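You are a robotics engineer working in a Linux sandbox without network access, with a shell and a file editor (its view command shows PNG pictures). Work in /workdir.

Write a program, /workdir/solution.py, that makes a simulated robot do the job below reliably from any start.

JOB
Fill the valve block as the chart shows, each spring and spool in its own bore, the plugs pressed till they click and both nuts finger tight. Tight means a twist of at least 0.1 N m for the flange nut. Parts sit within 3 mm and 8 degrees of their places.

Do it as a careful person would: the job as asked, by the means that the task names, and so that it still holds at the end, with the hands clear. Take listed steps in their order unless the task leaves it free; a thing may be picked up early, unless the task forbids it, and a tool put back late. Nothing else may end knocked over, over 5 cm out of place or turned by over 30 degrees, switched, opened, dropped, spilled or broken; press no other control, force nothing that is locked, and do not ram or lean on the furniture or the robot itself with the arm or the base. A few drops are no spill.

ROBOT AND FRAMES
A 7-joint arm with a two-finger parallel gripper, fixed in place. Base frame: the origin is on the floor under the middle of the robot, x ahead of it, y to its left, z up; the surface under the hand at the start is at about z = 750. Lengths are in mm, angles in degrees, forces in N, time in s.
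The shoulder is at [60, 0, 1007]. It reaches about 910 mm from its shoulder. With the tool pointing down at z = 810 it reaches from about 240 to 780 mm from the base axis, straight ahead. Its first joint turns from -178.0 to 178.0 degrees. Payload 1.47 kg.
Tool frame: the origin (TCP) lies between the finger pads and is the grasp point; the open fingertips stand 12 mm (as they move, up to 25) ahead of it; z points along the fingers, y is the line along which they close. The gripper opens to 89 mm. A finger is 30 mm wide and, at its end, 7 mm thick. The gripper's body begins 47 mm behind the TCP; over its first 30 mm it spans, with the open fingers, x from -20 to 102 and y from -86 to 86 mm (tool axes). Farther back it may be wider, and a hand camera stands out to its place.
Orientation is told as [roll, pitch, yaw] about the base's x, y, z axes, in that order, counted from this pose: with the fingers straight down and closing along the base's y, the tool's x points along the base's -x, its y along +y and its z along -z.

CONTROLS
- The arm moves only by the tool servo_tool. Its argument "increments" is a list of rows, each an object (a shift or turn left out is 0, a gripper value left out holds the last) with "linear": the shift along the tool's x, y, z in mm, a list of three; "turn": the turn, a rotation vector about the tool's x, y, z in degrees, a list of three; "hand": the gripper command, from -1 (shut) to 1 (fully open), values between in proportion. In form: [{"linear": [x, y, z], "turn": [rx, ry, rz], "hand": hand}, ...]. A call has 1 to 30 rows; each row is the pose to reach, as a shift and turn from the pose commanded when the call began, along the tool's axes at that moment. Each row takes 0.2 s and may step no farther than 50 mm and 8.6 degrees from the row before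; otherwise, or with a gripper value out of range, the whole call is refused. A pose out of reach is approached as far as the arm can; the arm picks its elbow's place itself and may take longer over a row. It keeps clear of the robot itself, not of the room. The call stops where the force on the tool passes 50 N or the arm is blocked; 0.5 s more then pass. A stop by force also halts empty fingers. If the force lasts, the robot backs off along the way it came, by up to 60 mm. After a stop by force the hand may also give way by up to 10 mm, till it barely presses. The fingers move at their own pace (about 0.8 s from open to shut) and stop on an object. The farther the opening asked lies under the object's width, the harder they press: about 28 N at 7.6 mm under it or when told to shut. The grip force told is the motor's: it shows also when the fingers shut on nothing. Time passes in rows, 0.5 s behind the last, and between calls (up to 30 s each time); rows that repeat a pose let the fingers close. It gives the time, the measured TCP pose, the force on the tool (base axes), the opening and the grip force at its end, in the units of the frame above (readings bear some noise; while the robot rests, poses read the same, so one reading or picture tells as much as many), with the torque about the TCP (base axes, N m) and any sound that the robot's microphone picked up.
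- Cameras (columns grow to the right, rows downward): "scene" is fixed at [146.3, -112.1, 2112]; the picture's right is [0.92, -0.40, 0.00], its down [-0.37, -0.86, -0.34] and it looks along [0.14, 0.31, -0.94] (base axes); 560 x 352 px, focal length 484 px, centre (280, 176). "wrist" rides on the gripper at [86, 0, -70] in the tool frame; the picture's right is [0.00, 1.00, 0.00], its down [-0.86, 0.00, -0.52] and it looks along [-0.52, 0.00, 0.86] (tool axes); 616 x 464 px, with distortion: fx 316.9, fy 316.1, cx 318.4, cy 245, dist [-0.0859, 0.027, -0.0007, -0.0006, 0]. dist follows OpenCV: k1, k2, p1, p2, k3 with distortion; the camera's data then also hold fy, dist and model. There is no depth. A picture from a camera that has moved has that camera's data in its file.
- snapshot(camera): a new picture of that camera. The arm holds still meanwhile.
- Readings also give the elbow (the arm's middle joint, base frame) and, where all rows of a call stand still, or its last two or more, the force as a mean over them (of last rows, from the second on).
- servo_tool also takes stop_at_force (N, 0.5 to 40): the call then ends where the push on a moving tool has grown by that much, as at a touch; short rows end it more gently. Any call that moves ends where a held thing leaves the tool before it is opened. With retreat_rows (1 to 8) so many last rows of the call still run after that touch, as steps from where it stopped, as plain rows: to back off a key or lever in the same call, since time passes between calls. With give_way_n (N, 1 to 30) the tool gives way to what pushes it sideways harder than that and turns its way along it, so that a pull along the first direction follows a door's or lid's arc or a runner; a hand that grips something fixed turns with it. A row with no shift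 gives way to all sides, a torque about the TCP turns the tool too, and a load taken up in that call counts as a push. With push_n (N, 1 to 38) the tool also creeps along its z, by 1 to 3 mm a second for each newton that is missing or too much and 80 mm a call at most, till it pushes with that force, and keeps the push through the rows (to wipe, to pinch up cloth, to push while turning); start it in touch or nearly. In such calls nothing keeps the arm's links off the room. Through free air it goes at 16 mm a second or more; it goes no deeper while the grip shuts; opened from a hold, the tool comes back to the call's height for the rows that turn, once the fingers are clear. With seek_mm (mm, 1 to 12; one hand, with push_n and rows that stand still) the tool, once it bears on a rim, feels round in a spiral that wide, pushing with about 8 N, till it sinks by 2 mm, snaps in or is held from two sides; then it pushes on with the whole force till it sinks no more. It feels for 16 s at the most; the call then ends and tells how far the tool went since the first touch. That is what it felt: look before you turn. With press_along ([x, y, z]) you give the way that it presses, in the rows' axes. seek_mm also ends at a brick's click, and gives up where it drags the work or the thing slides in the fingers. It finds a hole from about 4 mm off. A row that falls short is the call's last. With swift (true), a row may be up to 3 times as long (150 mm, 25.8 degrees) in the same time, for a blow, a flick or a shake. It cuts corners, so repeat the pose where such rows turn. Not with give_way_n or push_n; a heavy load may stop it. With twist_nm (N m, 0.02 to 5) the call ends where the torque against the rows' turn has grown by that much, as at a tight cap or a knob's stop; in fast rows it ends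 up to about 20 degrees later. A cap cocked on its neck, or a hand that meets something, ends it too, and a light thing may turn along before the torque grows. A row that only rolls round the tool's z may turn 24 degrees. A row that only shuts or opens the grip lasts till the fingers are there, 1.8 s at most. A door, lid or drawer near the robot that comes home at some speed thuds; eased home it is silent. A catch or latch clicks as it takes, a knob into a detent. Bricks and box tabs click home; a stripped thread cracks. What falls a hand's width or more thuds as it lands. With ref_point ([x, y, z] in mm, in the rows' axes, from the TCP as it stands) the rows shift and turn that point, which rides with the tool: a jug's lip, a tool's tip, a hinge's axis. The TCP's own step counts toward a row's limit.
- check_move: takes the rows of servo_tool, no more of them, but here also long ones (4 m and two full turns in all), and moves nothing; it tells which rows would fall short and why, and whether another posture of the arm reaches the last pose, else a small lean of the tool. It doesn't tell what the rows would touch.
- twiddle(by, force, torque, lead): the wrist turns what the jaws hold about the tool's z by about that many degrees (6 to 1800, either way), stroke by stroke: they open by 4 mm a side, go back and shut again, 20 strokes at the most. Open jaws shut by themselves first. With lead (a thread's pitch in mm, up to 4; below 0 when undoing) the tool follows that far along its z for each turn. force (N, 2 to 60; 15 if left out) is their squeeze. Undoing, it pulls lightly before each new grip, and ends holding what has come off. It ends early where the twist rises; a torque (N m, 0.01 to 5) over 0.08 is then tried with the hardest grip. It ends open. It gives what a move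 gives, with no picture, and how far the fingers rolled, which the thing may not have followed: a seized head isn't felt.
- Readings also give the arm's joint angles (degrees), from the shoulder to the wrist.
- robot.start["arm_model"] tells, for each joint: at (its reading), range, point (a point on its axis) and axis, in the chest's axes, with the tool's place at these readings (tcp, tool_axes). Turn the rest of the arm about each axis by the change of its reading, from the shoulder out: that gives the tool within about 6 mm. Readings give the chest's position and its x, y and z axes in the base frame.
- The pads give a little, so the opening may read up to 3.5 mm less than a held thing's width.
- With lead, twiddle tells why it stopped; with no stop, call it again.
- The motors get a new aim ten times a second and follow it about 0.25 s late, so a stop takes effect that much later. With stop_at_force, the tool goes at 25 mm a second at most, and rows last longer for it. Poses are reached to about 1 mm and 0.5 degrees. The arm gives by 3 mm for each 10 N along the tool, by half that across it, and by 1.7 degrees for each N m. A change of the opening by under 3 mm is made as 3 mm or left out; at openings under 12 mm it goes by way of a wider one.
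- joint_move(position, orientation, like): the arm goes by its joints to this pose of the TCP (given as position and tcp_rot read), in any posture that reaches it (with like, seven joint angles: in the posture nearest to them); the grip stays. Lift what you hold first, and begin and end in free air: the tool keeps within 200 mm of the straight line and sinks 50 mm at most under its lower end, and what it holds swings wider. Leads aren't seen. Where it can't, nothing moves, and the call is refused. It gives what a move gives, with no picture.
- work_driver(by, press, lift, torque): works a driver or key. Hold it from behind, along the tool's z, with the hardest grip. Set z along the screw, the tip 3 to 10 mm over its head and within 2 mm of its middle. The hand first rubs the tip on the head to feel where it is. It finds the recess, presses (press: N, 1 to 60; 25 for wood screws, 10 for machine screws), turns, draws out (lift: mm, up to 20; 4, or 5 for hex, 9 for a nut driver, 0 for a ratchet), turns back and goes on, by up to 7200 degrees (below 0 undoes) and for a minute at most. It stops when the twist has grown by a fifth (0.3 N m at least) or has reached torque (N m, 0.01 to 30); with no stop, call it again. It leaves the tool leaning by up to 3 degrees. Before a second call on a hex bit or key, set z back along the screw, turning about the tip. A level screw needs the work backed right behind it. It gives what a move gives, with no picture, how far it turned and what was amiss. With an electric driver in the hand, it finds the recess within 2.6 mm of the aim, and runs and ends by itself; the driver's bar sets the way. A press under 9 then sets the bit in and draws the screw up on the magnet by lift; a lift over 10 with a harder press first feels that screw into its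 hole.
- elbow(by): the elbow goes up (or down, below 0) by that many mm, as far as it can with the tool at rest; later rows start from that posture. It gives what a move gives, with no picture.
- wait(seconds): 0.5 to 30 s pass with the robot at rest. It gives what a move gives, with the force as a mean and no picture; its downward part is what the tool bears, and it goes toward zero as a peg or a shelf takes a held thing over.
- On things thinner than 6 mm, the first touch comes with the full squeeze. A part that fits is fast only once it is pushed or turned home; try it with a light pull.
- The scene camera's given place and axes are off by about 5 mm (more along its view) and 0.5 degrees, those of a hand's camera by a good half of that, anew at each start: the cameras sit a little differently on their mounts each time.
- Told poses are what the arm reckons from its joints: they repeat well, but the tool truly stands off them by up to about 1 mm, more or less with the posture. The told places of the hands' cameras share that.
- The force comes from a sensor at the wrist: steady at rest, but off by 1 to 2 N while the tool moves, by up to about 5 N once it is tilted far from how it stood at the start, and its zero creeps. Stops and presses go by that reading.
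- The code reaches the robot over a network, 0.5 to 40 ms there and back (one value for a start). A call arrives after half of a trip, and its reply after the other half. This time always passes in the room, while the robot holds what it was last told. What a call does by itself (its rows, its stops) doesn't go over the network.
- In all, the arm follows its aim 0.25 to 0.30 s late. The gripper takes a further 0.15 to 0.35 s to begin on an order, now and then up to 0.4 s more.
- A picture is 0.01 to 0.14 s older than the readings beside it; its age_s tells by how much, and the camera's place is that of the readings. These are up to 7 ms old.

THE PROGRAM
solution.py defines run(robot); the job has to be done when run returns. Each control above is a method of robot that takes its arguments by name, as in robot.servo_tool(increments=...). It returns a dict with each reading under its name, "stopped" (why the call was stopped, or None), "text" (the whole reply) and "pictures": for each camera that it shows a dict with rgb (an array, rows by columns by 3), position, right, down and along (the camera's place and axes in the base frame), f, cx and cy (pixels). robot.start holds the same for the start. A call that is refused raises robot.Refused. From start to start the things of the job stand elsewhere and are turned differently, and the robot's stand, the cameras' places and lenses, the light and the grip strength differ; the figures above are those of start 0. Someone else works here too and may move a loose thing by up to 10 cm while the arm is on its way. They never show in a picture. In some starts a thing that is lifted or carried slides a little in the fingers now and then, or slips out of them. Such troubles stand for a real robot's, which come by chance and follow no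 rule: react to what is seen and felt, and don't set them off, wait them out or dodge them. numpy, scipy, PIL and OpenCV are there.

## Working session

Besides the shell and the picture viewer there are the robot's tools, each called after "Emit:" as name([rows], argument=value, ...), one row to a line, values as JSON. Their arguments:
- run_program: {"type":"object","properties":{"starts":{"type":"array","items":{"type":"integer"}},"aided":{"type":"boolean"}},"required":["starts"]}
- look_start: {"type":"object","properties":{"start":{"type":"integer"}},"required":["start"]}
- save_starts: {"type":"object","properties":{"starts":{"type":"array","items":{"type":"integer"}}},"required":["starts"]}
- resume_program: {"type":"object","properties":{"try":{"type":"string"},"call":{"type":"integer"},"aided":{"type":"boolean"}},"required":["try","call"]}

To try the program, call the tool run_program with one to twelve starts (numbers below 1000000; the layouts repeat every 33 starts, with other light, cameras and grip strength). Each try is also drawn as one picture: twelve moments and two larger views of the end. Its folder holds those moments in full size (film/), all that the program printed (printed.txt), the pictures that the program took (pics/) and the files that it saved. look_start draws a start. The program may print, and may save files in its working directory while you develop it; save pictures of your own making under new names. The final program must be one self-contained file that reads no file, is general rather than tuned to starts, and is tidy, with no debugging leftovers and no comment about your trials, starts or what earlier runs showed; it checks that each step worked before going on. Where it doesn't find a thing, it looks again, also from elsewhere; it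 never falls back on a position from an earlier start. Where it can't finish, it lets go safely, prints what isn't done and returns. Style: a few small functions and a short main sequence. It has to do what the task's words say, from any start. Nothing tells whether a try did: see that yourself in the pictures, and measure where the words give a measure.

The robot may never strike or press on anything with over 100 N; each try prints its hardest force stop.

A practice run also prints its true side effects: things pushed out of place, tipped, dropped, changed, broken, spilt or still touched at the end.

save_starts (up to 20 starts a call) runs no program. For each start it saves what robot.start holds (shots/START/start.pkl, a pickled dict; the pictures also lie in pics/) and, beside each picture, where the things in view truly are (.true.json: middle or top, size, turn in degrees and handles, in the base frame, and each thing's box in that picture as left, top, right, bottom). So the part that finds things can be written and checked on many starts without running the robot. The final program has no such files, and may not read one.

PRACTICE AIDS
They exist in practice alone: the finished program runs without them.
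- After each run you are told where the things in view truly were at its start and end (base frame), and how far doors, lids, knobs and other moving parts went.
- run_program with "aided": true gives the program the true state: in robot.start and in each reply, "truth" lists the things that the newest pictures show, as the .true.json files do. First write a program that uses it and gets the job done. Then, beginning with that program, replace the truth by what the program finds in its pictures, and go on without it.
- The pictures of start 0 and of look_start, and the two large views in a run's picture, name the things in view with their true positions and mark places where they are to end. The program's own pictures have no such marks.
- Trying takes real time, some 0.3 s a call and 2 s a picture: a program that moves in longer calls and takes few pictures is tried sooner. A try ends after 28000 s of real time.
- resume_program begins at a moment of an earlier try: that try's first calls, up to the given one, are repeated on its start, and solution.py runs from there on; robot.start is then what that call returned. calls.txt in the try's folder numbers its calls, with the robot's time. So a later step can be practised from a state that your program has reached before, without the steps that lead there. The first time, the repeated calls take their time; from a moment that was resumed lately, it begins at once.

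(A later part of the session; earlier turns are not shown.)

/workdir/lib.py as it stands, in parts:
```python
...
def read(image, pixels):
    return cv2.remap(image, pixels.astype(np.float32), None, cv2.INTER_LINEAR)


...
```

```bash
cd /workdir && sed -n 520,1020p lib.py
```

```text
        """Points on its rims and flanks as an eye sees them, and the piece of edge that each stands for."""
        side, around = unit(np.cross(UP, eye + 1e-6)), np.cross(UP, RING) * 2 * np.pi / len(RING)
        rims = [(z, r) for low, high, r in self.sections for z in (low, high)]
        rims += [(z, self.hole / 2) for z in (-self.length / 2, self.length / 2) if self.hole]
        points, pieces = [r * RING + z * UP for z, r in rims], [r * around for z, r in rims]
        for (low, high, r), sign in itertools.product(self.sections, (-1, 1)):
            ticks = np.linspace(low, high, 2 * int((high - low) / 2.5) + 3)[1::2]
            points.append(sign * r * side + np.outer(ticks, UP))
            pieces.append(np.tile(UP * (high - low) / len(ticks), (len(ticks), 1)))
        return np.vstack(points), np.vstack(pieces)


@dataclass(frozen=True)
class Slab:
    """A kind of square part: its length counts upward, its span along its x, and it is held by its width."""
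    name: str
    colour: str
    length: float
    width: float
    span: float
    hole: float = 0.0

    @cached_property
    def sections(self):
        return np.array([[-self.length, self.length, self.width]]) / 2

    @cached_property
    def solids(self):
        return [grid(np.linspace(-0.5, 0.5, 25), (-0.5, 0.5), (-0.5, 0.5)) * [self.span, self.width, self.length]]

    def contains(self, points):
        return np.all(abs(points) < self.solids[0].max(0) - 0.1, -1)

    def edges(self, eye):
        edges = [((x, y, 0), (4, 0, 0)) for x in range(-88, 89, 8) for y in (-self.width / 2, self.width / 2)]
        edges += [((x, y, 0), (0, 6, 0)) for x in (-self.span / 2, self.span / 2) for y in range(-6, 7, 3)]
        edges += [((x, 0, 0) + self.hole / 2 * way, np.cross(UP, way) * 3) for x in STUD_X for way in RING]
        points, pieces = np.array(edges, float).transpose(1, 0, 2)
        return points + UP * self.length / 2 * np.sign(eye[2]), pieces


def spring(colour, diameter, length):
    return Round(colour + " spring", colour, ((length, diameter),), diameter - 3.0)


def spool(name, colour, diameter, lengths):
    """A spool from the lengths of its nose and then of its lands and grooves in turn."""
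    return Round(name + " spool", colour, tuple(zip(lengths, itertools.cycle((diameter - 5.0, diameter)))))


# What the chart shows for bores 1 to 4.
SPRINGS = (spring("purple", 13.6, 22), spring("blue", 16.8, 26), spring("yellow", 12.0, 20), spring("green", 15.2, 24))
SPOOLS = (spool("gold", "yellow", 14.4, (5, 8.5, 16.5, 13)), spool("silver", "white", 17.6, (5, 6, 8, 4.7, 4.3, 11)),
          spool("red", "red", 12.8, (5, 9, 17.4, 13.6)), spool("black", "black", 16.0, (5, 6.5, 8.5, 4.7, 4.8, 11.5)))
PLUG = Round("bore plug", "white", ((8, 20), (12, 24)), 4.5)
NUT = Round("flange nut", "yellow", ((2, 17), (9, 13.6)), 7.5)
BAR = Slab("retaining bar", "black", 5.0, 26.0, 188.0, 11.0)
PARTS = (*SPRINGS, *SPOOLS, *[PLUG] * len(BORE_X), BAR, *[NUT] * len(STUD_X))


@dataclass(eq=False)
class Part:
    """A part somewhere, its pose's z toward the end that belongs on top."""
    kind: object
    pose: Pose
    score: float = 0.0

    @property
    def axis(self):
        return self.pose.axes[:, 2]

    @property
    def solids(self):
        return [self.pose.out(solid) for solid in self.kind.solids]

    @property
    def points(self):
        return np.vstack(self.solids)

    def shifted(self, by):
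        return Part(self.kind, self.pose.shifted(by))

    def outline(self, eye):
        """Its edges that an eye sees: points, pieces of edge and, on the silhouette, short steps inward."""
        eye = self.pose.into(eye)
        points, pieces = self.kind.edges(eye)
        sight = np.geomspace(0.3, 45.0, 14)[:, None] * unit(eye - points)[:, None]
        seen = ~self.kind.contains(points[:, None] + sight).any(1)
        points, pieces, sight = points[seen], pieces[seen], np.hstack([sight[seen], -sight[seen]])
        across = max(1.2, np.linalg.norm(eye) / 140.0) * unit(np.cross(pieces, eye - points))
        left, right = (self.kind.contains((points + s * across)[:, None] + sight).any(1) for s in (1, -1))
        inward = across * (1.0 * left - right)[:, None]
        return self.pose.out(points), pieces @ self.pose.axes.T, inward @ self.pose.axes.T


# ---------------------------------------------------------------- the bench as a map of heights

# The station's boxes and its neighbours' charts in the block's frame: middle, half size and height.
FIXTURES = [(0, 0, 118, 31, 6), (0, 0, *BLOCK_HALF, BLOCK_HEIGHT), (0, 0, 98, 16, 38),
            (-220, -75, 100, 16, 4), (-220, -75, 84, 16, 20), (-220, -150, 100, 16, 4), (-220, -150, 84, 16, 10),
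            (225, -75, 80, 22.5, 3), (165, -75, 3, 18, 12), (285, -75, 3, 18, 12),
            (-640, 360, 85, 120, 320), (630, 290, 85, 190, 320)]
# Its bolt heads, pillars and studs: middle, radius and height.
POSTS = ([(x, y, 6, 11) for x in (-106, 106) for y in (-21, 21)] + [(x, 0, 5, 32) for x in (-98, 98)]
         + [(x, y, 5, 8) for x in (-312, -128) for y in (-75, -150)]
         + [(x, 0, 11, BLOCK_HEIGHT + PILLAR_HEIGHT) for x in STUD_X]
         + [(x, 0, 4, BLOCK_HEIGHT + STUD_HEIGHT) for x in STUD_X])
BENCH_FRONT, STATION_HALF = -250.0, 445.0
MAP_X, MAP_Y = np.arange(-700.0, 700.0), np.arange(-320.0, 480.0)


def disc(radius):
    return cv2.getStructuringElement(cv2.MORPH_ELLIPSE, (2 * radius + 1, 2 * radius + 1))


class Relief:
    """The height of the highest thing over each square millimetre round the block."""

    def __init__(self, block, heights=None):
        self.block = block
        self.heights = np.full((len(MAP_Y), len(MAP_X)), TABLE_Z, np.float32) if heights is None else heights

    def cells(self, points):
        return np.rint(self.block.into(points)[..., :2] - [MAP_X[0], MAP_Y[0]]).astype(np.int32)

    def under(self, points):
        cells = self.cells(points)
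        return self.heights[cells[..., 1].clip(0, len(MAP_Y) - 1), cells[..., 0].clip(0, len(MAP_X) - 1)]

    def headroom(self, points):
        return np.min(points[..., 2] - self.under(points), -1)

    def plus(self, solids):
        """This relief with convex solids added, each given by its corners."""
        heights = self.heights.copy()
        for corners in solids:
            top = cv2.fillConvexPoly(np.zeros_like(heights), cv2.convexHull(self.cells(corners)), corners[:, 2].max())
            np.maximum(heights, top, out=heights)
        return Relief(self.block, heights)

    @lru_cache(8)
    def widened(self, by):
        return Relief(self.block, cv2.dilate(self.heights, disc(by)))

    def hides(self, points, eye):
        sight = points[:, None] + np.geomspace(6.0, 120.0, 14)[:, None] * unit(eye - points)[:, None]
        return self.headroom(sight) < -2.0


def station_relief(block):
    foot = block.shifted(UP * (TABLE_Z - block.at[2]))
    boxes = [grid((x - dx, x + dx), (y - dy, y + dy), [h]) for x, y, dx, dy, h in FIXTURES]
    posts = [r * RING + [x, y, h] for x, y, r, h in POSTS]
    return Relief(block).plus([foot.out(corners) for corners in boxes + posts])


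def mosaic(views, block, images, height):
    """The least that any view's image shows over each cell of the map, at a height over the bench."""
    points = plane(block, MAP_X[::2], MAP_Y[::2], height - BLOCK_HEIGHT)
    layers = [np.where(view.sample(view.clear, points) > 0.99, view.sample(image, points), np.inf)
              for view, image in zip(views, images)]
    return np.nan_to_num(np.min(layers, 0), posinf=0.0).astype(np.float32)


def chart_solids(views, block):
    """The chart's stand and leaning board, found by the bright strip along its front."""
    bright = mosaic(views, block, [cv2.morphologyEx(v.rgb.min(2), cv2.MORPH_CLOSE, disc(6)) for v in views], 3.0)
    x, y = np.meshgrid(np.arange(-240, 241, 2.0), np.arange(-30, 31, 2.0))
    strip = ((abs(x) < 210) & (y > 0)).astype(np.float32)
    score, angle, middle = match_pattern(bright, strip, np.arange(-40.0, 40.0))
    if score < 0.7:
        raise Trouble("the chart's stand was not found")
    front = Pose(block.out([*(2.0 * middle + [MAP_X[0], MAP_Y[0]]), -BLOCK_HEIGHT]), block.axes @ turn(UP * angle))
    return [front.out(grid((-213, 213), (y - 3, 200), [min(62 + 1.73 * y, 318)])) for y in range(0, 156, 5)]


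def clutter_solids(views, known):
    """Generous prisms round whatever else stands on the bench and is wider than a part."""
    odd = [cv2.morphologyEx(v.colours["vivid"] + v.colours["white"], cv2.MORPH_CLOSE, disc(3)) for v in views]
    spots = cv2.resize(mosaic(views, known.block, odd, 12.0), known.heights.shape[::-1]) > 0.4
    spots &= (known.widened(10).heights == TABLE_Z) & (MAP_Y > BENCH_FRONT + 15)[:, None]
    spots = cv2.morphologyEx(spots.astype(np.uint8), cv2.MORPH_OPEN, np.ones((27, 27)))
    lines = cv2.findContours(cv2.dilate(spots, disc(5)), cv2.RETR_EXTERNAL, cv2.CHAIN_APPROX_SIMPLE)[0]
    corners = [line[:, 0] + [MAP_X[0], MAP_Y[0]] for line in lines]
    return [known.block.out(np.c_[xy, np.full(len(xy), 45.0 - BLOCK_HEIGHT)]) for xy in corners]


# ---------------------------------------------------------------- finding parts

LIKELY, SURE = 0.33, 0.55
UPRIGHT, TOPPLED, LEANING = (0,), (90, 180), (25, 55, 125, 155)


def fit_scores(part, views, relief, shifts):
    """How well the part's edges and colour agree with the pictures, for each of some shifts of the part."""
    edges, colour, edge_length, rim_length = np.zeros(len(shifts)), np.zeros(len(shifts)), 40.0, 25.0
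    faint = part.kind in SPOOLS and part.kind.colour == "black"
    for view in views:
        points, pieces, inward = part.outline(view.camera.at)
        seen = view.sample(view.clear, points[None])[0] * ~relief.hides(points, view.camera.at) > 0.5
        if not seen.any():
            continue
        points, pieces, inward = points[seen], pieces[seen], inward[seen]
        dx, dy = (view.pixels(points + pieces / 2) - view.pixels(points - pieces / 2)).T
        step = view.pixels(points + inward * (2.0 if faint else 1.0)) - view.pixels(points)
        length = np.hypot(dx, dy) + 1e-6
        pixels, image = view.pixels(points + shifts[:, None]), view.colours[part.kind.colour]
        edges += np.einsum("nkc,kc->n", read(view.edges, pixels), np.c_[dy * dy - dx * dx, -2 * dx * dy] / length[:, None])
        colour += ((read(image, pixels + step) - read(image, pixels - step)) * read(view.clear, pixels - step)) @ length
        edge_length, rim_length = edge_length + length.sum(), rim_length + length @ inward.any(1)
    return edges / edge_length + (0.7 if faint else 0.5) * colour / rim_length


def best_shift(part, views, relief, shifts):
    scores = fit_scores(part, views, relief, shifts)
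    return Part(part.kind, part.pose.shifted(shifts[scores.argmax()]), scores.max())


def best(parts):
    return max(parts, key=lambda part: part.score)


def refine(part, views, relief, steps=(1.2, 0.6, 0.3)):
    """Moves the part, and turns it unless it is round and upright, till its outline fits best."""
    for step in steps:
        near = grid(*[(-step, 0.0, step)] * 3)
        part = best_shift(part, views, relief, grid(*[step * np.arange(-2, 3)] * 3))
        if part.kind is BAR or abs(part.axis[2]) < 0.99:
            angle = step * (0.5 if part.kind is BAR else 3.0)
            for way in [UP] if part.kind is BAR else [UP, unit(np.cross(UP, part.axis))]:
                part = best(best_shift(Part(part.kind, part.pose.turned(way * angle * n)), views, relief, near)
                            for n in range(-2, 3))
    return part


def resting(kind, at, axes, relief):
    """A part set down at a place on what is under most of it."""
    part = Part(kind, Pose(at, axes))
    under = np.median(relief.under(at + np.outer(np.linspace(-0.3, 0.3, 7) * kind.length, part.axis)))
    return Part(kind, part.pose.shifted(UP * (under - part.points[:, 2].min())))


def nudged(part, views, relief):
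    """The part at the same height, where the pictures show it."""
    for step in (0.6, 0.15):
        part = best_shift(part, views, relief, grid(*[step * np.arange(-4, 5)] * 2, [0.0]))
    return part


def settled(part, views, relief):
    """The part standing or lying flat on what bears it, unless the pictures clearly show otherwise."""
    level = unit(part.axis * (UP if abs(part.axis[2]) > 0.7 else 1 - UP))
    flat = resting(part.kind, part.pose.at, turn(swing(part.axis, level)) @ part.pose.axes, relief)
    part = part.shifted(UP * max(TABLE_Z - part.points[:, 2].min(), 0.0))
    flat, part = nudged(flat, views, relief), nudged(part, views, relief)
    return flat if flat.score > part.score - 0.12 else part


def postures(kind, pitches):
    """A part's axes when it is tipped from upright by these angles, to any side."""
    pitches = [pitch for pitch in pitches if pitch <= 90 or kind not in SPRINGS]
    return [turn(UP * yaw) @ turn([0.0, pitch, 0.0]) for pitch in pitches
            for yaw in np.arange(0.0, 360.0, 15.0 if pitch == 90 else 30.0 if pitch % 180 else 360.0)]


def nearest_views(views, at, count=4):
    seeing = [view for view in views if view.sample(view.clear, at[None, None])[0, 0] > 0.5]
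    return sorted(seeing, key=lambda view: np.linalg.norm(view.camera.at - at))[:count]


def doubted(part, relief):
    """The part with its score lowered if it seems afloat or sunk in something, leans, or is far from the station."""
    points, (x, y, _) = part.points, relief.block.into(part.pose.at)
    afloat = min(abs(points[:, 2].min() - relief.under(points)).min(), abs(relief.headroom(points)), 8.0)
    sunk = ramp(np.mean(relief.under(points) > points[:, 2] + 4.0), 0.3, 0.9)
    leaning = 0.3 < abs(part.axis[2]) < 0.97
    return replace(part, score=part.score - 0.004 * afloat ** 2 - sunk - 0.1 * leaning
                   - 0.25 * (abs(x) > STATION_HALF) - (y < BENCH_FRONT))


def fit_part(kind, at, views, relief, pitches):
    """The best fit of a kind of part near a place, tipped by about one of these angles."""
    views = nearest_views(views, at)
    shifts = grid(*[np.linspace(-12.0, 12.0, 13)] * 2, [0.0])
    fits = [best_shift(resting(kind, at, axes, relief), views, relief, shifts) for axes in postures(kind, pitches)]
    fits.sort(key=lambda fit: -fit.score)
    return best(doubted(refine(fit, views, relief, (1.2, 0.6)), relief) for fit in fits[:3])


def colour_spots(kind, views, relief, height):
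    """The places at a height over the bench where the views agree most on a small spot of the kind's colour."""
    points = plane(relief.block, MAP_X[::2], MAP_Y[::2], height - BLOCK_HEIGHT)
    body = relief.block.out(grid((-94, 94), (-24, 24), (-BLOCK_HEIGHT, 6)))
    total, weight = 0.0, 0.3
    for view in views:
        clear = view.clear * (1 - view.mask([body]))
        total, weight = total + view.sample(view.colours[kind.colour] * clear, points), weight + view.sample(clear, points)
    spots = cv2.GaussianBlur(total / weight, (0, 0), 2.0) - cv2.GaussianBlur(total / weight, (0, 0), 8.0)
    spots *= (relief.heights[::2, ::2] < TABLE_Z + 40) & (MAP_Y[::2] > BENCH_FRONT)[:, None] & (abs(MAP_X[::2]) < 560)
    peaks = (spots == cv2.dilate(spots, disc(5))) & (spots > 0.04)
    return points[peaks][np.argsort(-spots[peaks])[:10]]


def overlap(a, b):
    """Whether two parts would be in each other's way, seen from above."""
    hulls = [cv2.convexHull((p.points + 2.0 * unit(p.pose.at - p.points))[:, :2].astype(np.float32)) for p in (a, b)]
    return cv2.intersectConvexConvex(*hulls)[0] > 0


def assign(fits, wanted, known):
    """One fit for as many wanted kinds as possible, each at a place of its own, with the best scores in all."""
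    sites = []
    for fit in sorted(fits, key=lambda part: -part.score):
        if fit.score > LIKELY and not any(overlap(fit, part) for part in known):
            site = next((site for site in sites if overlap(fit, site[0])), None)
            sites.append([fit]) if site is None else site.append(fit)
    table = [[next((fit for fit in site if fit.kind is kind), None) for site in sites] for kind in wanted]
    gains = [[fit.score - LIKELY if fit else 0.0 for fit in row] for row in table]
    return [table[i][j] for i, j in zip(*linear_sum_assignment(gains, maximize=True)) if table[i][j]]


def lacking(wanted, parts):
    return list((Counter(wanted) - Counter(part.kind for part in parts)).elements())


def find_parts(wanted, views, relief, known, earlier):
    """Those of the wanted round parts that the views show, where they were earlier or elsewhere beside known things."""
    fits, sure = [], []
    for pitches in (UPRIGHT, TOPPLED, LEANING):
        for kind in dict.fromkeys(lacking(wanted, sure)):
            height = {UPRIGHT: kind.length - 2, TOPPLED: kind.width / 2, LEANING: 15.0}[pitches]
            spots = [*colour_spots(kind, views, relief, height), *(part.pose.at for part in earlier if part.kind is kind)]
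            fits += [fit_part(kind, at, views, relief, pitches) for at in spots
                     if all(np.linalg.norm((at - part.pose.at)[:2]) > 12.0 for part in known + sure)]
        found = assign(fits, wanted, known)
        sure = [part for part in found if part.score > SURE]
    return found


def find_on_block(kind, views, relief):
    """The best fit of a kind of part anywhere on the block's top."""
    spots = relief.block.out(grid(np.arange(-84.0, 85.0, 21.0), (-10.0, 10.0), [0.0]))
    return best(fit_part(kind, at, views, relief, pitches) for at in spots for pitches in (UPRIGHT, TOPPLED))


def fit_bar(views, relief, height):
    """The best fit of the bar to the longest strip of its colour at about a height over the bench."""
    x, y = np.meshgrid(np.arange(-104, 105, 2.0), np.arange(-22, 23, 2.0))
    strip = ((abs(x) < BAR.span / 2) & (abs(y) < BAR.width / 2)).astype(np.float32)
    image = mosaic(views, relief.block, [view.colours[BAR.colour] for view in views], height + BAR.length / 2)
    _, angle, middle = match_pattern(np.pad(200 * image, ((150, 150), (0, 0))), strip, np.arange(0.0, 180.0, 3.0))
    at = relief.block.out([*(2.0 * (middle - [0, 150]) + [MAP_X[0], MAP_Y[0]]), height - BLOCK_HEIGHT])
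    bar = Part(BAR, Pose(at, relief.block.axes @ turn(UP * angle)))
    return refine(bar, nearest_views(views, at), relief, (2.0, 1.2, 0.6))


def find_bar(views, relief):
    """The bar, on its stand, on the bench or on the block, or None."""
    fits = (fit_bar(views, relief, height) for height in (14.5, 2.5, BLOCK_HEIGHT + 15.0))
    return next((bar for bar in fits if bar.score > SURE), None)


# ---------------------------------------------------------------- planning grips, looks and ways

MOST_LEAN = 56.0
BERTH = 10


@dataclass
class Move:
    """A way to take a part to a goal: its pose in the tool's frame, and the camera's side at either end."""
    part: Part
    goal: Part
    grip: Pose
    pick_side: float
    place_side: float
    cost: float


def sides(part):
    """The bearings that the camera may have while the jaws close level across the part."""
    if part.kind is not BAR and abs(part.axis[2]) < 0.99:
        return bearing(part.axis) + np.array([0.0, 180.0])
    return bearing(part.pose.axes[:, 0]) + np.arange(0.0, 360.0, 180.0 if isinstance(part.kind, Slab) else 15.0)


def tilt_of(grip):
    """The angle of a held part's axis, from straight back toward the camera."""
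    return np.degrees(np.arctan2(grip.axes[0, 2], -grip.axes[2, 2]))


def lean_for(part, tilt, side):
    return wrap(tilt - np.degrees(np.arctan2(part.axis @ heading(side), part.axis[2])))


def hand_at(part, grip, side):
    """The tool pose that has the part in this grip, the camera near this side."""
    side = min(sides(part), key=lambda other: abs(wrap(other - side)))
    axes = tool_axes(side, lean_for(part, tilt_of(grip), side))
    return Pose(part.pose.at - axes @ grip.at, axes)


@lru_cache
def grips(kind, tilt):
    """The part's axes in the tool frame, the places of its middle at which the pads hold it, and their costs."""
    axes, tip = turn([0.0, -tilt, 0.0]) @ TOOL_DOWN, tip_ahead(kind.width)

    def on_pads(points, rim):
        return (abs(points[..., 0]) < PAD_HALF - 1.5 - rim) & (points[..., 2] < tip - rim) & (points[..., 2] > tip - 26)

    middles = grid(np.arange(-30.0, 31.0, 2.0), [0.0], tip + np.arange(-24.0, 22.0))
    lands = np.concatenate([np.arange(a + 0.25, b, 0.5) for a, b, r in kind.sections if 2 * r == kind.width])
    line = middles[:, None] + np.outer(lands, axes[:, 2])
    touch = on_pads(line, 0.0)
    contact = touch.sum(1) * 0.5
    aside = abs(np.sum(line[..., 0] * touch, 1)) / np.maximum(touch.sum(1), 1)
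    skin = np.vstack(kind.solids)
    fouled = on_pads(middles[:, None] + skin[abs(skin[:, 1]) > kind.width / 2 + 0.3] @ axes.T, -0.9).any(1)
    good = (contact >= min(6.0, 0.55 * kind.length)) & ~fouled
    costs = 0.25 * np.maximum(min(12.0, len(lands) * 0.5 - 2.0) - contact, 0.0) + 0.05 * aside + 0.02 * middles[:, 2]
    shifts = np.arange(-72.0, 73.0, 24.0) if kind is BAR else np.zeros(1)
    return (axes, np.vstack([middles[good] + shift * axes[:, 0] for shift in shifts]),
            np.hstack([costs[good] - 0.02 * middles[:, 2].min() + 0.05 * abs(shift) for shift in shifts]))


def lean_cost(lean):
    return 0.035 * abs(lean) + 0.01 * max(-lean, 0.0) if abs(lean) < MOST_LEAN else np.inf


def hand_costs(part, tilt, middles, relief):
    """For each grip, the least cost of having the hand round the part, and the camera's side for that."""
    table = np.full((len(sides(part)), len(middles)), np.inf)
    for row, side in zip(table, sides(part)):
        lean = lean_for(part, tilt, side)
        axes = tool_axes(side, lean)
        roll = roll_share(Pose(part.pose.at, axes))
        if abs(lean) < MOST_LEAN and roll < 1.0:
            at = part.pose.at - middles @ axes.T
            span = np.maximum(stretch(at, axes), stretch(at + 10.0 * UP, axes))
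            row[:] = lean_cost(lean) + 0.5 * roll ** 2 + np.interp(span, [600, 630, FULL_STRETCH], [0, 0.5, 2], right=np.inf)
            offsets, index = np.unique(np.rint((at - part.pose.at) @ heading(side)), return_inverse=True)
            hands = (part.pose.at + np.outer(offsets, heading(side)))[:, None] + hand_points(part.kind.width + PLAY) @ axes.T
            for berth, cost in ((1, np.inf), (3, 1.5), (7, 0.4)):
                room = relief.widened(berth).headroom(hands)[index] + at[:, 2] - part.pose.at[2]
                row += np.where(room < 1.8, cost, 0.0)
    return table.min(0), sides(part)[table.argmin(0)]


def plan_move(part, goal, relief, square=False):
    """The cheapest move of a part to a goal, or None. A square grip has the part on the tool's own axis."""
    def least(tilt):
        return sum(min(lean_cost(lean_for(end, tilt, side)) for side in sides(end)) for end in (part, goal))

    move = Move(part, goal, None, 0.0, 0.0, np.inf)
    for tilt in sorted([0.0] if square else np.arange(-180.0, 180.0, 7.5), key=least):
        if least(tilt) >= move.cost:
            break
        axes, middles, costs = grips(part.kind, tilt)
        pick, pick_sides = hand_costs(part, tilt, middles, relief)
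        place, place_sides = hand_costs(goal, tilt, middles, relief)
        costs = costs + pick + place + np.where(square & (middles[:, 0] != 0.0), np.inf, 0.0)
        i = costs.argmin()
        if costs[i] < move.cost:
            move = Move(part, goal, Pose(middles[i], axes), pick_sides[i], place_sides[i], costs[i])
    return move if move.grip else None


def first_move(part, goals, relief, square=False):
    """The move to the first of the goals that has one, or None. A lying spring may go in either way up."""
    parts = [part]
    if part.kind in SPRINGS and abs(part.axis[2]) < 0.99:
        parts.append(Part(part.kind, Pose(part.pose.at, part.pose.axes * [1, -1, -1])))
    for goal in goals:
        moves = list(filter(None, (plan_move(each, goal, relief, square) for each in parts)))
        if moves:
            return min(moves, key=lambda move: move.cost)
    return None


def spare_spot(relief):
    """A free and handy spot of the bench."""
    spots = plane(relief.block, np.arange(-360.0, 361.0, 10.0), np.arange(-190.0, -50.0, 10.0), -BLOCK_HEIGHT).reshape(-1, 3)
    free = cv2.distanceTransform((relief.heights == TABLE_Z).astype(np.uint8), cv2.DIST_L2, 3)
    room = np.minimum(free[tuple(relief.cells(spots).T[::-1])], 65.0)
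    return spots[np.argmax(room - 0.1 * abs(np.linalg.norm((spots - SHOULDER)[:, :2], axis=1) - 500.0))]


def spare_places(kind, relief, pitch):
    """The part at a spare spot, tipped so far from upright; a squat one may also be let go a little above it."""
    if kind is BAR:
        return [resting(kind, relief.block.out([225.0, -75.0, 0.0]), relief.block.axes, relief).shifted(9.0 * UP)]
    at, drops = spare_spot(relief), (0.0, 5.0, 10.0, 15.0) if kind.length < kind.width else (0.0,)
    yaws = bearing(SHOULDER - at) + np.array([0.0, 90.0, -90.0] if pitch % 180 else [90.0])
    return [resting(kind, at, turn(UP * yaw) @ turn([0.0, pitch, 0.0]), relief).shifted(drop * UP)
            for drop in drops for yaw in yaws]


def ways_aside(part):
    """Shapes that stand in for a part that is to be moved, each with the angle from upright at which it is set down.
    A toppled part may be held by its widest rim, end to end or a little askew."""
    kind, rim = part.kind, 2 * part.kind.sections[:, 2].max()
```

```bash
cd /workdir && sed -n 1020,1572p lib.py
```

```text
    kind, rim = part.kind, 2 * part.kind.sections[:, 2].max()
    if rim > kind.width and part.axis[2] < 0.99:
        part = Part(Round(kind.name, kind.colour, ((kind.length, rim),)), part.pose)
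    for pitch in (0,) if kind is BAR else (0, 20, 90) if kind.length < kind.width else (0, 90):
        yield part, pitch
    if abs(part.axis[2]) < 0.3:
        across = Pose(part.pose.at, turn(UP * (bearing(part.axis) + 90.0)))
        yield Part(Slab(kind.name, kind.colour, rim, kind.length, rim), across), 0
        for skew in (-10.0, 10.0):
            yield Part(part.kind, part.pose.turned(UP * skew)), 90
    if kind is not BAR:
        yield part, 180


def plan_aside(part, relief):
    """A move that takes a part to a spare place, as nearly upright as can be, or None."""
    moves = (first_move(shape, spare_places(shape.kind, relief, pitch), relief) for shape, pitch in ways_aside(part))
    return next(filter(None, moves), None)


def plan_looks(part, relief, gap):
    """Two tool poses from which the camera sees a part close up, well apart and unhidden; none if there is no room."""
    options = []
    nearest = 240.0 if part.kind is BAR else 175.0
    for farther, slant, side in grid((0, 50, 110, 180), (CAMERA_SLANT, 12.0, -10.0), range(-120, 121, 30)):
        pose = camera_pose(part.pose.at, nearest + farther, bearing(part.pose.at - SHOULDER) + side, slant)
        if can_reach(pose) and relief.widened(BERTH).headroom(pose.out(hand_points(gap))) > BERTH + 2:
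            eye = pose.out(CAMERA_AT)
            cost = 0.01 * (farther - slant) + 0.002 * abs(side) + 3.0 * relief.hides(part.points, eye).mean()
            options.append((cost, unit(eye - part.pose.at), pose))
    pairs = itertools.combinations_with_replacement(options, 2)
    pair = min(pairs, default=(), key=lambda two: two[0][0] + two[1][0]
               + 0.05 * max(45.0 - np.linalg.norm(swing(two[0][1], two[1][1])), 0.0))
    return [pose for _, _, pose in pair]


def room_lacking(pose, shape, relief):
    """How much higher a tool pose has to be for points of the tool to keep their berth on a way."""
    return BERTH - 2 - relief.widened(BERTH - 2).headroom(pose.out(shape))


def plan_way(start, end, shape, relief):
    """Rows of poses between two sets of polar numbers on which points of the tool keep a berth from everything."""
    for height, radius in grid((0, 900, 950, 1010, 1100), (1000, 560, 420)):
        up, down = (np.r_[q[:2], max(q[2], height), q[3:]] for q in (start, end))
        corners = [start, up] + [np.r_[min(q[0], radius), q[1:]] for q in (up, down)] + [down, end]
        legs = [(a, b) for a, b in itertools.pairwise(corners) if not np.allclose(a, b)]
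        if all(room_lacking(pose, shape, relief) < 0 for a, b in legs for pose in arc(a, b, 3)):
            return [pose for a, b in legs for pose in [drawn_in(from_polar(a))] + arc(a, b)]
    raise Trouble("there is no free way for the hand")


def plan_carry(start, end, shape, relief):
    """A way that is slow and no higher than need be, so that a part that slips falls gently."""
    line = np.linspace(start, end, len(arc(start, end, 3)) + 1)
    line[1:-1, 2] = min(start[2], end[2])
    slopes = 14.0 * abs(np.subtract.outer(*[np.arange(len(line))] * 2))
    for _ in range(4):
        lifts = [max(room_lacking(drawn_in(from_polar(q)), shape, relief) + 1.0, 0.0) for q in line]
        line[:, 2] = np.max(line[:, 2] + lifts - slopes, 1)
        way = arc(start, line[0], 2) + [drawn_in(from_polar(q)) for q in line] + arc(line[-1], end, 2)
        if line[:, 2].max() < 1000.0 and all(room_lacking(pose, shape, relief) < 0 for pose in way):
            return way
    return plan_way(start, end, shape, relief)


# ---------------------------------------------------------------- the work place

# The spots of the bench, in the block's frame, over which the camera takes stock.
STATIONS = np.array([(110, -140), (330, -140), (310, 60), (110, 60), (-90, 60), (-300, 60), (-310, -140), (-110, -140)])


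def wide_views(arm):
    """Pictures in which to look for the block: the scene camera's, then the hand's from high up."""
    yield View(arm.robot.start["pictures"]["scene"])
    for angle in (30.0, -20.0, 80.0, -70.0):
        yield arm.look_from(camera_pose(SHOULDER * [1, 1, 0] + 500.0 * heading(angle) + TABLE_Z * UP, 480.0, angle))


def find_block(arm):
    """The block's frame. The same pictures tell how the wrist camera sits on its mount."""
    radius, angle = arm.polar()[:2]
    arm.follow(arc(arm.polar(), np.array([min(radius, HOME_RADIUS), angle, HOME_HEIGHT, 0.0, 0.0, 0.0])))
    for rough in filter(None, map(spot_block, wide_views(arm))):
        views = [arm.look_from(camera_pose(rough.at, 270.0, bearing(rough.axes[:, 1])))]
        block = spot_block(views[0])
        if block:
            block = fit_block(views, block)[0]
            for side, x in ((0.0, -30.0), (0.0, 70.0), (180.0, 0.0)):
                views.append(arm.look_from(Pose(block.out([x, 0.0, 123.0]), tool_axes(bearing(block.axes[:, 0]) + side))))
            block, error, share = fit_block(views, block, True, (12, 8, 4, 2, 2))
            if share > 0.6:
                arm.mount_error = error
                return block, [view.remounted(error) for view in views]
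    raise Trouble("the valve block was not found")


class Cell:
    """The arm, with what is known of the block, the fixed things round it and the loose parts."""

    def __init__(self, arm):
        self.arm, (self.block, self.block_views) = arm, find_block(arm)
        self.fixed = station_relief(self.block)
        self.wanted = list(PARTS)
        self.loose, self.held, self.move, self.gap = [], None, None, OPEN
        self.surveys, self.mistaken, self.caution = 0, [], 0

    @property
    def back(self):
        """The bearing from the block toward the back of the bench."""
        return bearing(self.block.axes[:, 1])

    def relief(self, without=None):
        return self.fixed.plus([solid for part in self.loose if part is not without for solid in part.solids])

    def around(self, part):
        """The relief in which to plan a grip on a part, wider after the hand has touched something."""
        return self.relief(without=part).widened(self.caution)

    def shape(self, gap=None):
        """Points on the hand, at its present opening and at another, and on what it holds."""
        hands = [hand_points(g) for g in {self.gap, gap or self.gap}]
        return np.vstack(hands + ([self.held.points] if self.held else []))

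    def above(self, pose, least=0.0, shape=None):
        """The lowest pose over this one at which the hand keeps its berth."""
        relief, shape = self.relief().widened(BERTH), self.shape() if shape is None else shape
        poses = (drawn_in(pose.shifted(UP * lift)) for lift in itertools.count(least, 4.0))
        return next(pose for pose in poses if relief.headroom(pose.out(shape)) > BERTH)

    def plumb(self, goal, step, **options):
        """Moves straight up or down to a pose; tells how far over it the tool ended."""
        drop = self.arm.aim.at[2] - goal.at[2]
        heights = np.linspace(drop, 0.0, int(abs(drop) / step) + 2)
        self.arm.follow([drawn_in(goal.shifted(UP * height)) for height in heights], **options)
        return self.arm.pose.at[2] - goal.at[2]

    def lower(self, goal, force=3.0):
        """Feels its way down to a pose, slowly at the end; tells how far over it the tool ended."""
        near = goal.shifted(UP * min(10.0, self.arm.aim.at[2] - goal.at[2]))
        if self.plumb(near, 5.0, stop_at_force=force) > 1.5:
            return self.arm.pose.at[2] - goal.at[2]
        return self.plumb(goal, 1.5, stop_at_force=force)

    def rise(self, least=0.0, gap=None):
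        """Lifts the hand, gently at first, till it keeps its berth at this and another opening."""
        start = self.arm.aim
        lift = self.above(start, least, self.shape(gap)).at[2] - start.at[2]
        heights = [h for h in (2.0, 5.0, 10.0) if h < lift] + list(np.arange(lift, 10.0, -15.0)[::-1])
        if lift > 0:
            self.arm.follow([drawn_in(start.shifted(UP * height)) for height in heights + [lift]])
        self.check_hold()

    def check_hold(self):
        if self.held and self.arm.gap < EMPTY:
            name, self.held = self.held.kind.name, None
            raise Trouble(f"the {name} slipped out of the fingers")

    def way_to(self, goal):
        return (plan_carry if self.held else plan_way)(self.arm.polar(), goal, self.shape(), self.relief())

    def go_home(self):
        self.rise()
        _, angle, _, _, _, roll = self.arm.polar()
        self.arm.follow(self.way_to(np.array([HOME_RADIUS, angle, HOME_HEIGHT, 0.0, 0.0, np.clip(roll, -160, 160)])))
        self.check_hold()

    def travel(self, goal, gap=None):
        """Sets the opening and goes to a pose by a free way, by way of home if the arm is badly wound."""
        arm = self.arm
        if gap and gap != self.gap:
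            self.rise(gap=gap)
            arm.grip(gap)
            self.gap = gap
        for _ in range(3):
            self.rise()
            arm.raise_elbow()
            way = self.way_to(to_polar(goal))
            if (self.held or not arm.contorted) and arm.can_follow(way) and arm.follow(way):
                return self.check_hold()
            self.go_home()
            arm.unwind(to_polar(goal)[5])
        raise Trouble("the hand did not get where it was going")

    def hover(self, pose, least=0.0, gap=None):
        """Goes to a free pose straight over this one."""
        self.travel(self.above(pose, least, hand_points(gap) if gap else None), gap)

    def look_from(self, pose, gap=None):
        self.travel(pose, gap)
        return self.arm.look()

    def look_over(self, pose, least=0.0, gap=None):
        self.hover(pose, least, gap)
        return self.arm.look()

    def feel(self, x, height):
        """Sets the shut fingertips down on the block's middle line; tells how far over a height they ended."""
        pose = Pose(self.block.out([x, 0.0, height + tip_ahead(SHUT)]), tool_axes(self.back))
        self.hover(pose, 40.0 - height, SHUT)
        return self.lower(pose.shifted(-4.0 * UP)) - 4.0

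    def calibrate(self):
        """Refines the block's frame and the camera's mounting close up, and the arm's height by a touch."""
        poses = [Pose(self.block.out([x, 0.0, 60.0]), tool_axes(self.back + side))
                 for side, x in ((-90.0, -40.0), (0.0, -36.0), (0.0, 36.0), (90.0, 40.0))]
        views = [self.look_over(pose) for pose in poses if can_reach(pose)]
        self.block, error, _ = fit_block(self.block_views + views, self.block, True, (4, 2, 2))
        self.arm.mount_error = self.arm.mount_error + error
        error = self.feel(0.0, 0.0)
        if abs(error) > 3.0:
            raise Trouble("the block's top is not where the pictures show it")
        self.arm.height_error = error
        self.arm.note(self.arm.reading)

    def survey(self):
        """Looks over the whole bench, from other spots each time, and takes stock of the loose parts."""
        shift = 40.0 * heading(135.0 * self.surveys)[:2] * (self.surveys > 0)
        spots = self.block.out(np.c_[STATIONS + shift, np.full(len(STATIONS), -BLOCK_HEIGHT)])
        views = [self.look_over(camera_pose(spot, 330.0, self.back), gap=OPEN) for spot in spots]
        if not self.surveys:
            self.fixed = self.fixed.plus(chart_solids(views, self.block))
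            self.fixed = self.fixed.plus(clutter_solids(views, self.fixed))
        bars = list(filter(None, [find_bar(views, self.fixed)])) if BAR in self.wanted else []
        kinds = [kind for kind in self.wanted if kind is not BAR]
        self.loose = bars + find_parts(kinds, views, self.fixed, bars + self.mistaken, self.loose)
        strays = [find_on_block(kind, views, self.fixed) for kind in set(lacking(kinds, self.loose))]
        self.loose += [part for part in strays if part.score > SURE - 0.1]
        self.surveys += 1


# ---------------------------------------------------------------- taking and setting down

def close_views(cell, part):
    gap = part.kind.width + PLAY
    return [cell.look_from(pose, gap) for pose in plan_looks(part, cell.relief(), gap)]


def look_closely(cell, part):
    """Puts what two close pictures show in the place of a loose part; gives it, or None if it isn't there."""
    views, seen = close_views(cell, part), None
    cell.loose.remove(part)
    if views and part.kind is BAR:
        seen = refine(part, views, cell.fixed)
        seen = replace(seen, pose=seen.pose.shifted(-UP * np.clip(cell.fixed.headroom(seen.points), -1.0, 1.0)))
    elif views:
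        astray = lacking(cell.wanted, [other for other in cell.loose if other.score > SURE])
        rivals = {part.kind} | {kind for kind in astray if kind.colour == part.kind.colour and kind is not BAR}
        fits = [fit_part(kind, part.pose.at, views, cell.fixed, pitches)
                for kind in rivals for pitches in (UPRIGHT, TOPPLED, LEANING)]
        seen = max(fits, key=lambda fit: fit.score + 0.08 * (fit.kind is part.kind))
        seen = doubted(settled(refine(seen, views, cell.fixed, (0.3,)), views, cell.fixed), cell.fixed)
    if seen and seen.kind is part.kind and seen.score > (0.5 if seen.axis[2] > 0.99 else 0.41):
        cell.loose.insert(0, seen)
        return seen
    return None


def locate(cell, kind):
    """A loose part of this kind, freshly seen. The bench is searched anew if none is where it was."""
    for searches in range(4):
        if searches:
            cell.survey()
        for part in [part for part in cell.loose if part.kind is kind]:
            if seen := look_closely(cell, part):
                return seen
            if searches:
                cell.mistaken.append(part)
    cell.mistaken.clear()
    raise Trouble(f"the {kind.name} was not found")


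def take(cell, part, move):
    """Picks a loose part up as planned, after a last look from just above it."""
    arm, kind, shape = cell.arm, move.part.kind, move.part
    view = cell.look_over(hand_at(shape, move.grip, move.pick_side), 45.0, kind.width + PLAY)
    if cell.fixed.hides(part.points, view.camera.at).mean() < 0.3:
        seen = nudged(part, [view], cell.fixed)
        if seen.score < 0.6 * LIKELY:
            raise Trouble(f"the {kind.name} is no longer where it was")
        shape = shape.shifted(seen.pose.at - part.pose.at)
    if cell.lower(hand_at(shape, move.grip, move.pick_side), 4.0) > 2.0:
        cell.caution += 3
        raise Trouble(f"the hand met something on its way down to the {kind.name}")
    cell.caution = 0
    arm.grip(0.0)
    if not min(kind.width, part.kind.width) - 3.0 < arm.gap < kind.width + 2.2:
        cell.gap = max(cell.gap, min(round(arm.gap) + PLAY, OPEN))
        if arm.gap < EMPTY and part.score < SURE:
            cell.loose.remove(part)
            cell.mistaken.append(part)
        raise Trouble(f"the fingers missed the {kind.name}")
    cell.loose.remove(part)
    cell.held, cell.move = Part(kind, Pose(arm.pose.into(shape.pose.at) * [1, 0, 1], move.grip.axes)), move
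    cell.rise()


def let_go(cell):
    """Opens the fingers a little and lifts them clear."""
    cell.arm.grip(cell.gap)
    cell.held = None
    cell.rise(40.0)


def set_down(cell, goal, side):
    pose = hand_at(goal, cell.held.pose, side)
    cell.hover(pose)
    cell.lower(pose.shifted(-1.0 * UP))
    cell.loose.append(goal)
    let_go(cell)


def free_hand(cell):
    """Empties the hand: what it holds goes back to where it was taken, or else straight down."""
    with contextlib.suppress(Trouble):
        if cell.held:
            set_down(cell, cell.move.part, cell.move.pick_side)
    if cell.held:
        cell.lower(cell.arm.aim.shifted(-UP * cell.relief().headroom(cell.arm.aim.out(cell.shape()))))
    let_go(cell)


def move_aside(cell, part):
    """Takes a part to a free spot of the bench, upright if that can be done; or else a neighbour that is in the way."""
    distances = {other: np.linalg.norm(other.pose.at - part.pose.at) for other in cell.loose}
    for other in sorted((other for other in distances if distances[other] < 60.0), key=distances.get):
        other = part if other is part else look_closely(cell, other)
        if other and (move := plan_aside(other, cell.around(other))):
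            take(cell, other, move)
            return set_down(cell, move.goal, move.place_side)
    cell.caution = 0
    raise Trouble(f"there is no way to take hold of the {part.kind.name}")


def bring(cell, goals):
    """Fetches a part and holds it over the first of the goals that it can be taken to; gives the tool's pose there."""
    kind = goals[0].kind
    for _ in range(4):
        part = locate(cell, kind)
        move = first_move(part, goals, cell.around(part), square=kind in (NUT, BAR))
        if move:
            take(cell, part, move)
            pose = hand_at(move.goal, cell.held.pose, move.place_side)
            cell.hover(pose)
            return pose
        move_aside(cell, part)
    raise Trouble(f"there is no way to bring the {kind.name} to its place")


# ---------------------------------------------------------------- fitting the parts, and checking them

BORE_DEPTH, SPOOL_DEPTH, PLUG_DEPTH = 70.0, 10.0, 8.0
PITCH, FINGER_TIGHT = 1.25, 0.2
LEAST_LIGHT = {"yellow": 0.4, "white": 0.4, "red": 0.18, "black": 0.085}
LEAST_PURITY = {"purple": 0.22, "blue": 0.28, "yellow": 0.45, "green": 0.22}


def place(cell, kind, x, height):
    """A part upright on the block's middle line, its lower end this far over the block's top."""
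    return Part(kind, Pose(cell.block.out([x, 0.0, height + kind.length / 2]), cell.block.axes))


def seat(cell, kind, x):
    """A part where it belongs in the finished block."""
    heights = {PLUG: -PLUG_DEPTH, BAR: PILLAR_HEIGHT, NUT: PILLAR_HEIGHT + BAR.length}
    return place(cell, kind, x, heights.get(kind, -BORE_DEPTH if kind in SPRINGS else -SPOOL_DEPTH - kind.length))


def drop_in(cell, kind, x):
    """Leads a spring or spool into its bore as far as the fingers can follow, and lets it go."""
    heights = (12.0 - kind.length, -24.0) if kind in SPOOLS else (9.0 - kind.length, -8.0, -4.0, *range(0, 11, 2))
    pose = bring(cell, [place(cell, kind, x, height) for height in heights])
    room = cell.relief().widened(1).headroom(pose.out(hand_points(cell.gap)))
    if cell.lower(pose.shifted(UP * (1.5 - room))) > 2.5:
        cell.arm.press(5, seek_mm=2.5)
    let_go(cell)


def feel_bore(cell, x, height):
    """How far what is in a bore stands over a height, once it has been eased in if it was caught at the mouth."""
    for _ in range(2):
        if (over := cell.feel(x, height)) < 3.0:
            return over
        cell.arm.press(6, seek_mm=3)
    return cell.feel(x, height)


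def bore_colour(cell, view, x, radii):
    """The hue, purity and brightness of a ring inside a bore, against the block's face."""
    mouth, rgb = cell.block.out([x, 0.0, 0.0]), view.rgb.astype(np.float32)
    inside = view.sample(rgb, mouth - SPOOL_DEPTH * UP + np.linspace(*radii, 8)[:, None, None] * RING)
    face = view.sample(rgb, mouth + 13.0 * RING[None])
    hue, purity, light = colorsys.rgb_to_hsv(*(inside.mean((0, 1)) / np.median(face, (0, 1))))
    return 360.0 * hue, purity, light


def check_bore(cell, kind, x):
    """Whether nothing stands out of the bore, and the part shows in it: a spool by its top, a spring by its sheen."""
    if feel_bore(cell, x, 0.0) > 3.0:
        return False
    axes = tool_axes(cell.back)
    view = cell.look_over(Pose(cell.block.out([x, 0.0, 50.0]) - axes[:, 0] * CAMERA_AT[0], axes))
    if kind in SPOOLS:
        return bore_colour(cell, view, x, (0.5, 3.0))[2] > LEAST_LIGHT[kind.colour]
    hue, purity, _ = bore_colour(cell, view, x, (kind.width / 2 - 2.6, kind.width / 2 - 0.6))
    return purity > LEAST_PURITY[kind.colour] and abs(wrap(hue - HUES[kind.colour][0])) < 40.0


def set_plug(cell, kind, x):
    cell.arm.clicks = 0
    if cell.lower(bring(cell, [seat(cell, kind, x)])) > 2.5:
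        cell.arm.press(10, seek_mm=3)
    let_go(cell)


def press_plug(cell, kind, x):
    """Presses the plug till it clicks, if there is one in the bore."""
    for force in (34, 38, 38):
        if not -2.5 < feel_bore(cell, x, kind.length - PLUG_DEPTH) < 3.0:
            return False
        cell.arm.press(force)
        cell.rise(30.0)
        if cell.arm.clicks > 0:
            return True
    raise Trouble("the plug does not click home")


def lay_bar(cell, kind, x):
    """Lowers the bar over both studs, trying a little to each side while it meets their tops."""
    pose = bring(cell, [place(cell, kind, x, STUD_HEIGHT - 4.0)])
    for shift in np.vstack([0.0 * UP, 1.5 * RING[::4], 3.0 * RING[2::3]]):
        if cell.lower(pose.shifted(shift)) < 2.0:
            cell.lower(pose.shifted(shift + UP * (PILLAR_HEIGHT - STUD_HEIGHT + 3.0)), 6.0)
            return let_go(cell)
        cell.plumb(pose.shifted(shift + 8.0 * UP), 2.0)
        cell.check_hold()
    raise Trouble("the bar does not go over the studs")


def seen_height(cell, kind, x):
    """How far over its seat two close pictures show a part; endless if they don't show it there."""
    part = seat(cell, kind, x)
    views = close_views(cell, part)
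    seen = refine(best_shift(part, views, cell.fixed, np.outer(np.arange(10.0), UP)), views, cell.fixed)
    off = seen.pose.at - part.pose.at
    return off[2] if seen.score > (SURE if kind is BAR else LIKELY) and np.linalg.norm(off[:2]) < 3.5 else np.inf


def check_bar(cell, kind, x):
    return seen_height(cell, kind, x) < 2.5


def twiddle(cell, by):
    """Turns the nut between the fingers; tells whether it became tight."""
    reading = cell.arm.note(cell.arm.call("twiddle", by=by, lead=PITCH * np.sign(by), torque=FINGER_TIGHT))
    return "torque asked for" in (reading["stopped"] or "")


def start_nut(cell, kind, x):
    """Sets a nut on its stud and gives it its first turns."""
    if not 1.5 < cell.lower(bring(cell, [place(cell, kind, x, STUD_HEIGHT)]).shifted(-4.0 * UP)) < 8.0:
        raise Trouble("the nut did not meet its stud")
    twiddle(cell, 1080)
    let_go(cell)


def tighten_nut(cell, kind, x):
    """Runs the nut down till it is tight on the bar, if there is one on the stud."""
    tight, foot = False, PILLAR_HEIGHT + BAR.length
    for _ in range(4):
        height = seen_height(cell, kind, x)
        if height == np.inf or (tight and height < 2.5):
            return height < 2.5
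        pose = Pose(cell.block.out([x, 0.0, foot + height + 4.0 + tip_ahead(kind.width)]), tool_axes(cell.back))
        cell.hover(pose, 15.0)
        cell.lower(pose)
        if tight:
            twiddle(cell, -360)
        for _ in range(int(height / PITCH / 2) + 2):
            if tight := twiddle(cell, 720):
                break
        let_go(cell)
    raise Trouble("the nut does not run down tight")


# ---------------------------------------------------------------- the job

def steps():
    """Each step's wording, the part's kind and its place along the block, how it is put in and how finished."""
    bores = list(enumerate(zip(BORE_X, SPRINGS, SPOOLS), 1))
    return ([(f"{kind.name} in bore {n}", kind, x, drop_in, check_bore) for n, (x, *kinds) in bores for kind in kinds]
            + [(f"plug in bore {n}", PLUG, x, set_plug, press_plug) for n, (x, *_) in bores]
            + [("bar on the studs", BAR, 0.0, lay_bar, check_bar)]
            + [(f"nut {n}", NUT, x, start_nut, tighten_nut) for n, x in enumerate(STUD_X, 1)])


@contextlib.contextmanager
def mishaps(cell):
    """Tells of a trouble that is worth another try, and frees the hand after it."""
    try:
        yield
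    except Trouble as trouble:
        print(f"Mishap: {trouble}.")
        free_hand(cell)


def hemmed_in(cell, nut):
    """Whether the hand could no longer get at a nut once the block is built up."""
    relief = cell.relief(without=nut).plus([s for _, kind, x, _, _ in steps() for s in seat(cell, kind, x).solids])
    return not first_move(nut, spare_places(NUT, relief, 0), relief.widened(2))


def set_out_nuts(cell):
    for _ in range(4):
        nut = next((part for part in cell.loose if part.kind is NUT and hemmed_in(cell, part)), None)
        if not nut:
            return
        with mishaps(cell):
            if seen := look_closely(cell, nut):
                move_aside(cell, seen)
            else:
                cell.survey()


def install(cell, wording, kind, x, put_in, finish):
    """Puts a part in, over again till it is found in its seat."""
    for _ in range(5):
        with mishaps(cell):
            put_in(cell, kind, x)
        if finish(cell, kind, x):
            cell.wanted.remove(kind)
            cell.fixed = cell.fixed.plus(seat(cell, kind, x).solids)
            return
    raise Trouble(f"the {kind.name} could not be fitted")


def run(robot):
    todo, cell = steps(), None
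    try:
        cell = Cell(Arm(robot))
        cell.survey()
        cell.calibrate()
        set_out_nuts(cell)
        while todo:
            install(cell, *todo[0])
            todo.pop(0)
        print("The valve block is filled, its plugs have clicked and both nuts are tight.")
    except Trouble as trouble:
        print(f"Stopped: {trouble}. Not done: " + ", ".join(step[0] for step in todo) + ".")
    if cell:
        with contextlib.suppress(Trouble):
            free_hand(cell)
            cell.hover(camera_pose(cell.block.at, 340.0, cell.back), gap=OPEN)
```

```bash
cd /workdir && python - <<'E'
import ast,re,collections
src=open('lib.py').read()
t=ast.parse(src)
names=[]
for n in ast.walk(t):
    if isinstance(n,(ast.FunctionDef,ast.ClassDef)): names.append(n.name)
for n in t.body:
    if isinstance(n,ast.Assign):
        for x in ast.walk(n.targets[0]):
            if isinstance(x,ast.Name): names.append(x.id)
    if isinstance(n,(ast.Import,ast.ImportFrom)):
        names+= [a.asname or a.name for a in n.names]
for nm in names:
    c=len(re.findall(r'\b'+nm+r'\b',src))
    if c<2: print('unused',nm)
# unused args
for n in ast.walk(t):
    if isinstance(n,ast.FunctionDef):
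        used={x.id for x in ast.walk(n) if isinstance(x,ast.Name)}
        for a in n.args.args:
            if a.arg not in used and a.arg!='self': print('arg',n.name,a.arg)
        L=n.end_lineno-n.lineno+1
        if L>24: print('long',n.name,L)
print(max(len(l) for l in src.splitlines()))
E
grep -n "#" lib.py | grep -v "# ------"; cat build.sh mk.sh; cat chk.py; ls src
```

```text
arg install wording
125
117:# A finger's stretches, counted back from its tip: from, to, thickness and half width.
120:# The gripper's body, the box on its back, the camera and its strut, as ranges along the tool's axes.
223:        # Blackened steel is no darker than the bench, but a little more violet.
570:# What the chart shows for bores 1 to 4.
617:# The station's boxes and its neighbours' charts in the block's frame: middle, half size and height.
622:# Its bolt heads, pillars and studs: middle, radius and height.
1088:# The spots of the bench, in the block's frame, over which the camera takes stock.
#!/bin/bash
cd /workdir; cat src/a_geom.py src/a_hand.py src/a_view.py src/b_*.py src/c_*.py src/d_*.py src/e_*.py src/f_*.py src/g_*.py src/h_*.py 2>/dev/null > lib.py
#!/bin/bash
cd /workdir; ./build.sh
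(cat lib.py; echo 'TRACE_ARGS="drop_in set_plug lay_bar start_nut set_down take move_aside free_hand"; TRACE_RES="look_closely first_move nudged_ check_bore press_plug check_bar tighten_nut seen_height feel_bore find_on_block held_part"'; cat devrun.py $1) > solution.py
python -m pyflakes lib.py 2>/dev/null; python -c "import ast;ast.parse(open('/workdir/solution.py').read())"
import sys,glob,re,ast
for d in sorted(glob.glob(f'runs/{sys.argv[1]}_start*')):
    L=open(d+'/log.txt').read().split('\n');ib=None;o=[]
    for l in L:
        if 'in block:' in l: ib=ast.literal_eval(l.split('in block:')[1].strip())
        if l.startswith('check_bore -> True'): o.append('/'.join(f"{n[:3]}{z:.0f}t{t}" for n,_,z,t in ib[-1:]) or '?')
    s='\n'.join(L)
    print(d[9:],' '.join(o),'snap',s.count("'snap'"),'tq',s.count('torque asked'),'chk',s.count('check_move'),'jm',s.count('joint_move'),'elb',s.count('elbow'),'seek',s.count('seek_mm'),'other sounds',set(re.findall(r"'heard': '([^']*)'",s))-{'snap'},L[-2][-12:-8])
a_geom.py
a_hand.py
a_view.py
b_block.py
c_arm.py
d_parts.py
e_bench.py
f_find.py
g_plan.py
h_cell.py
h_handle.py
h_job.py
```

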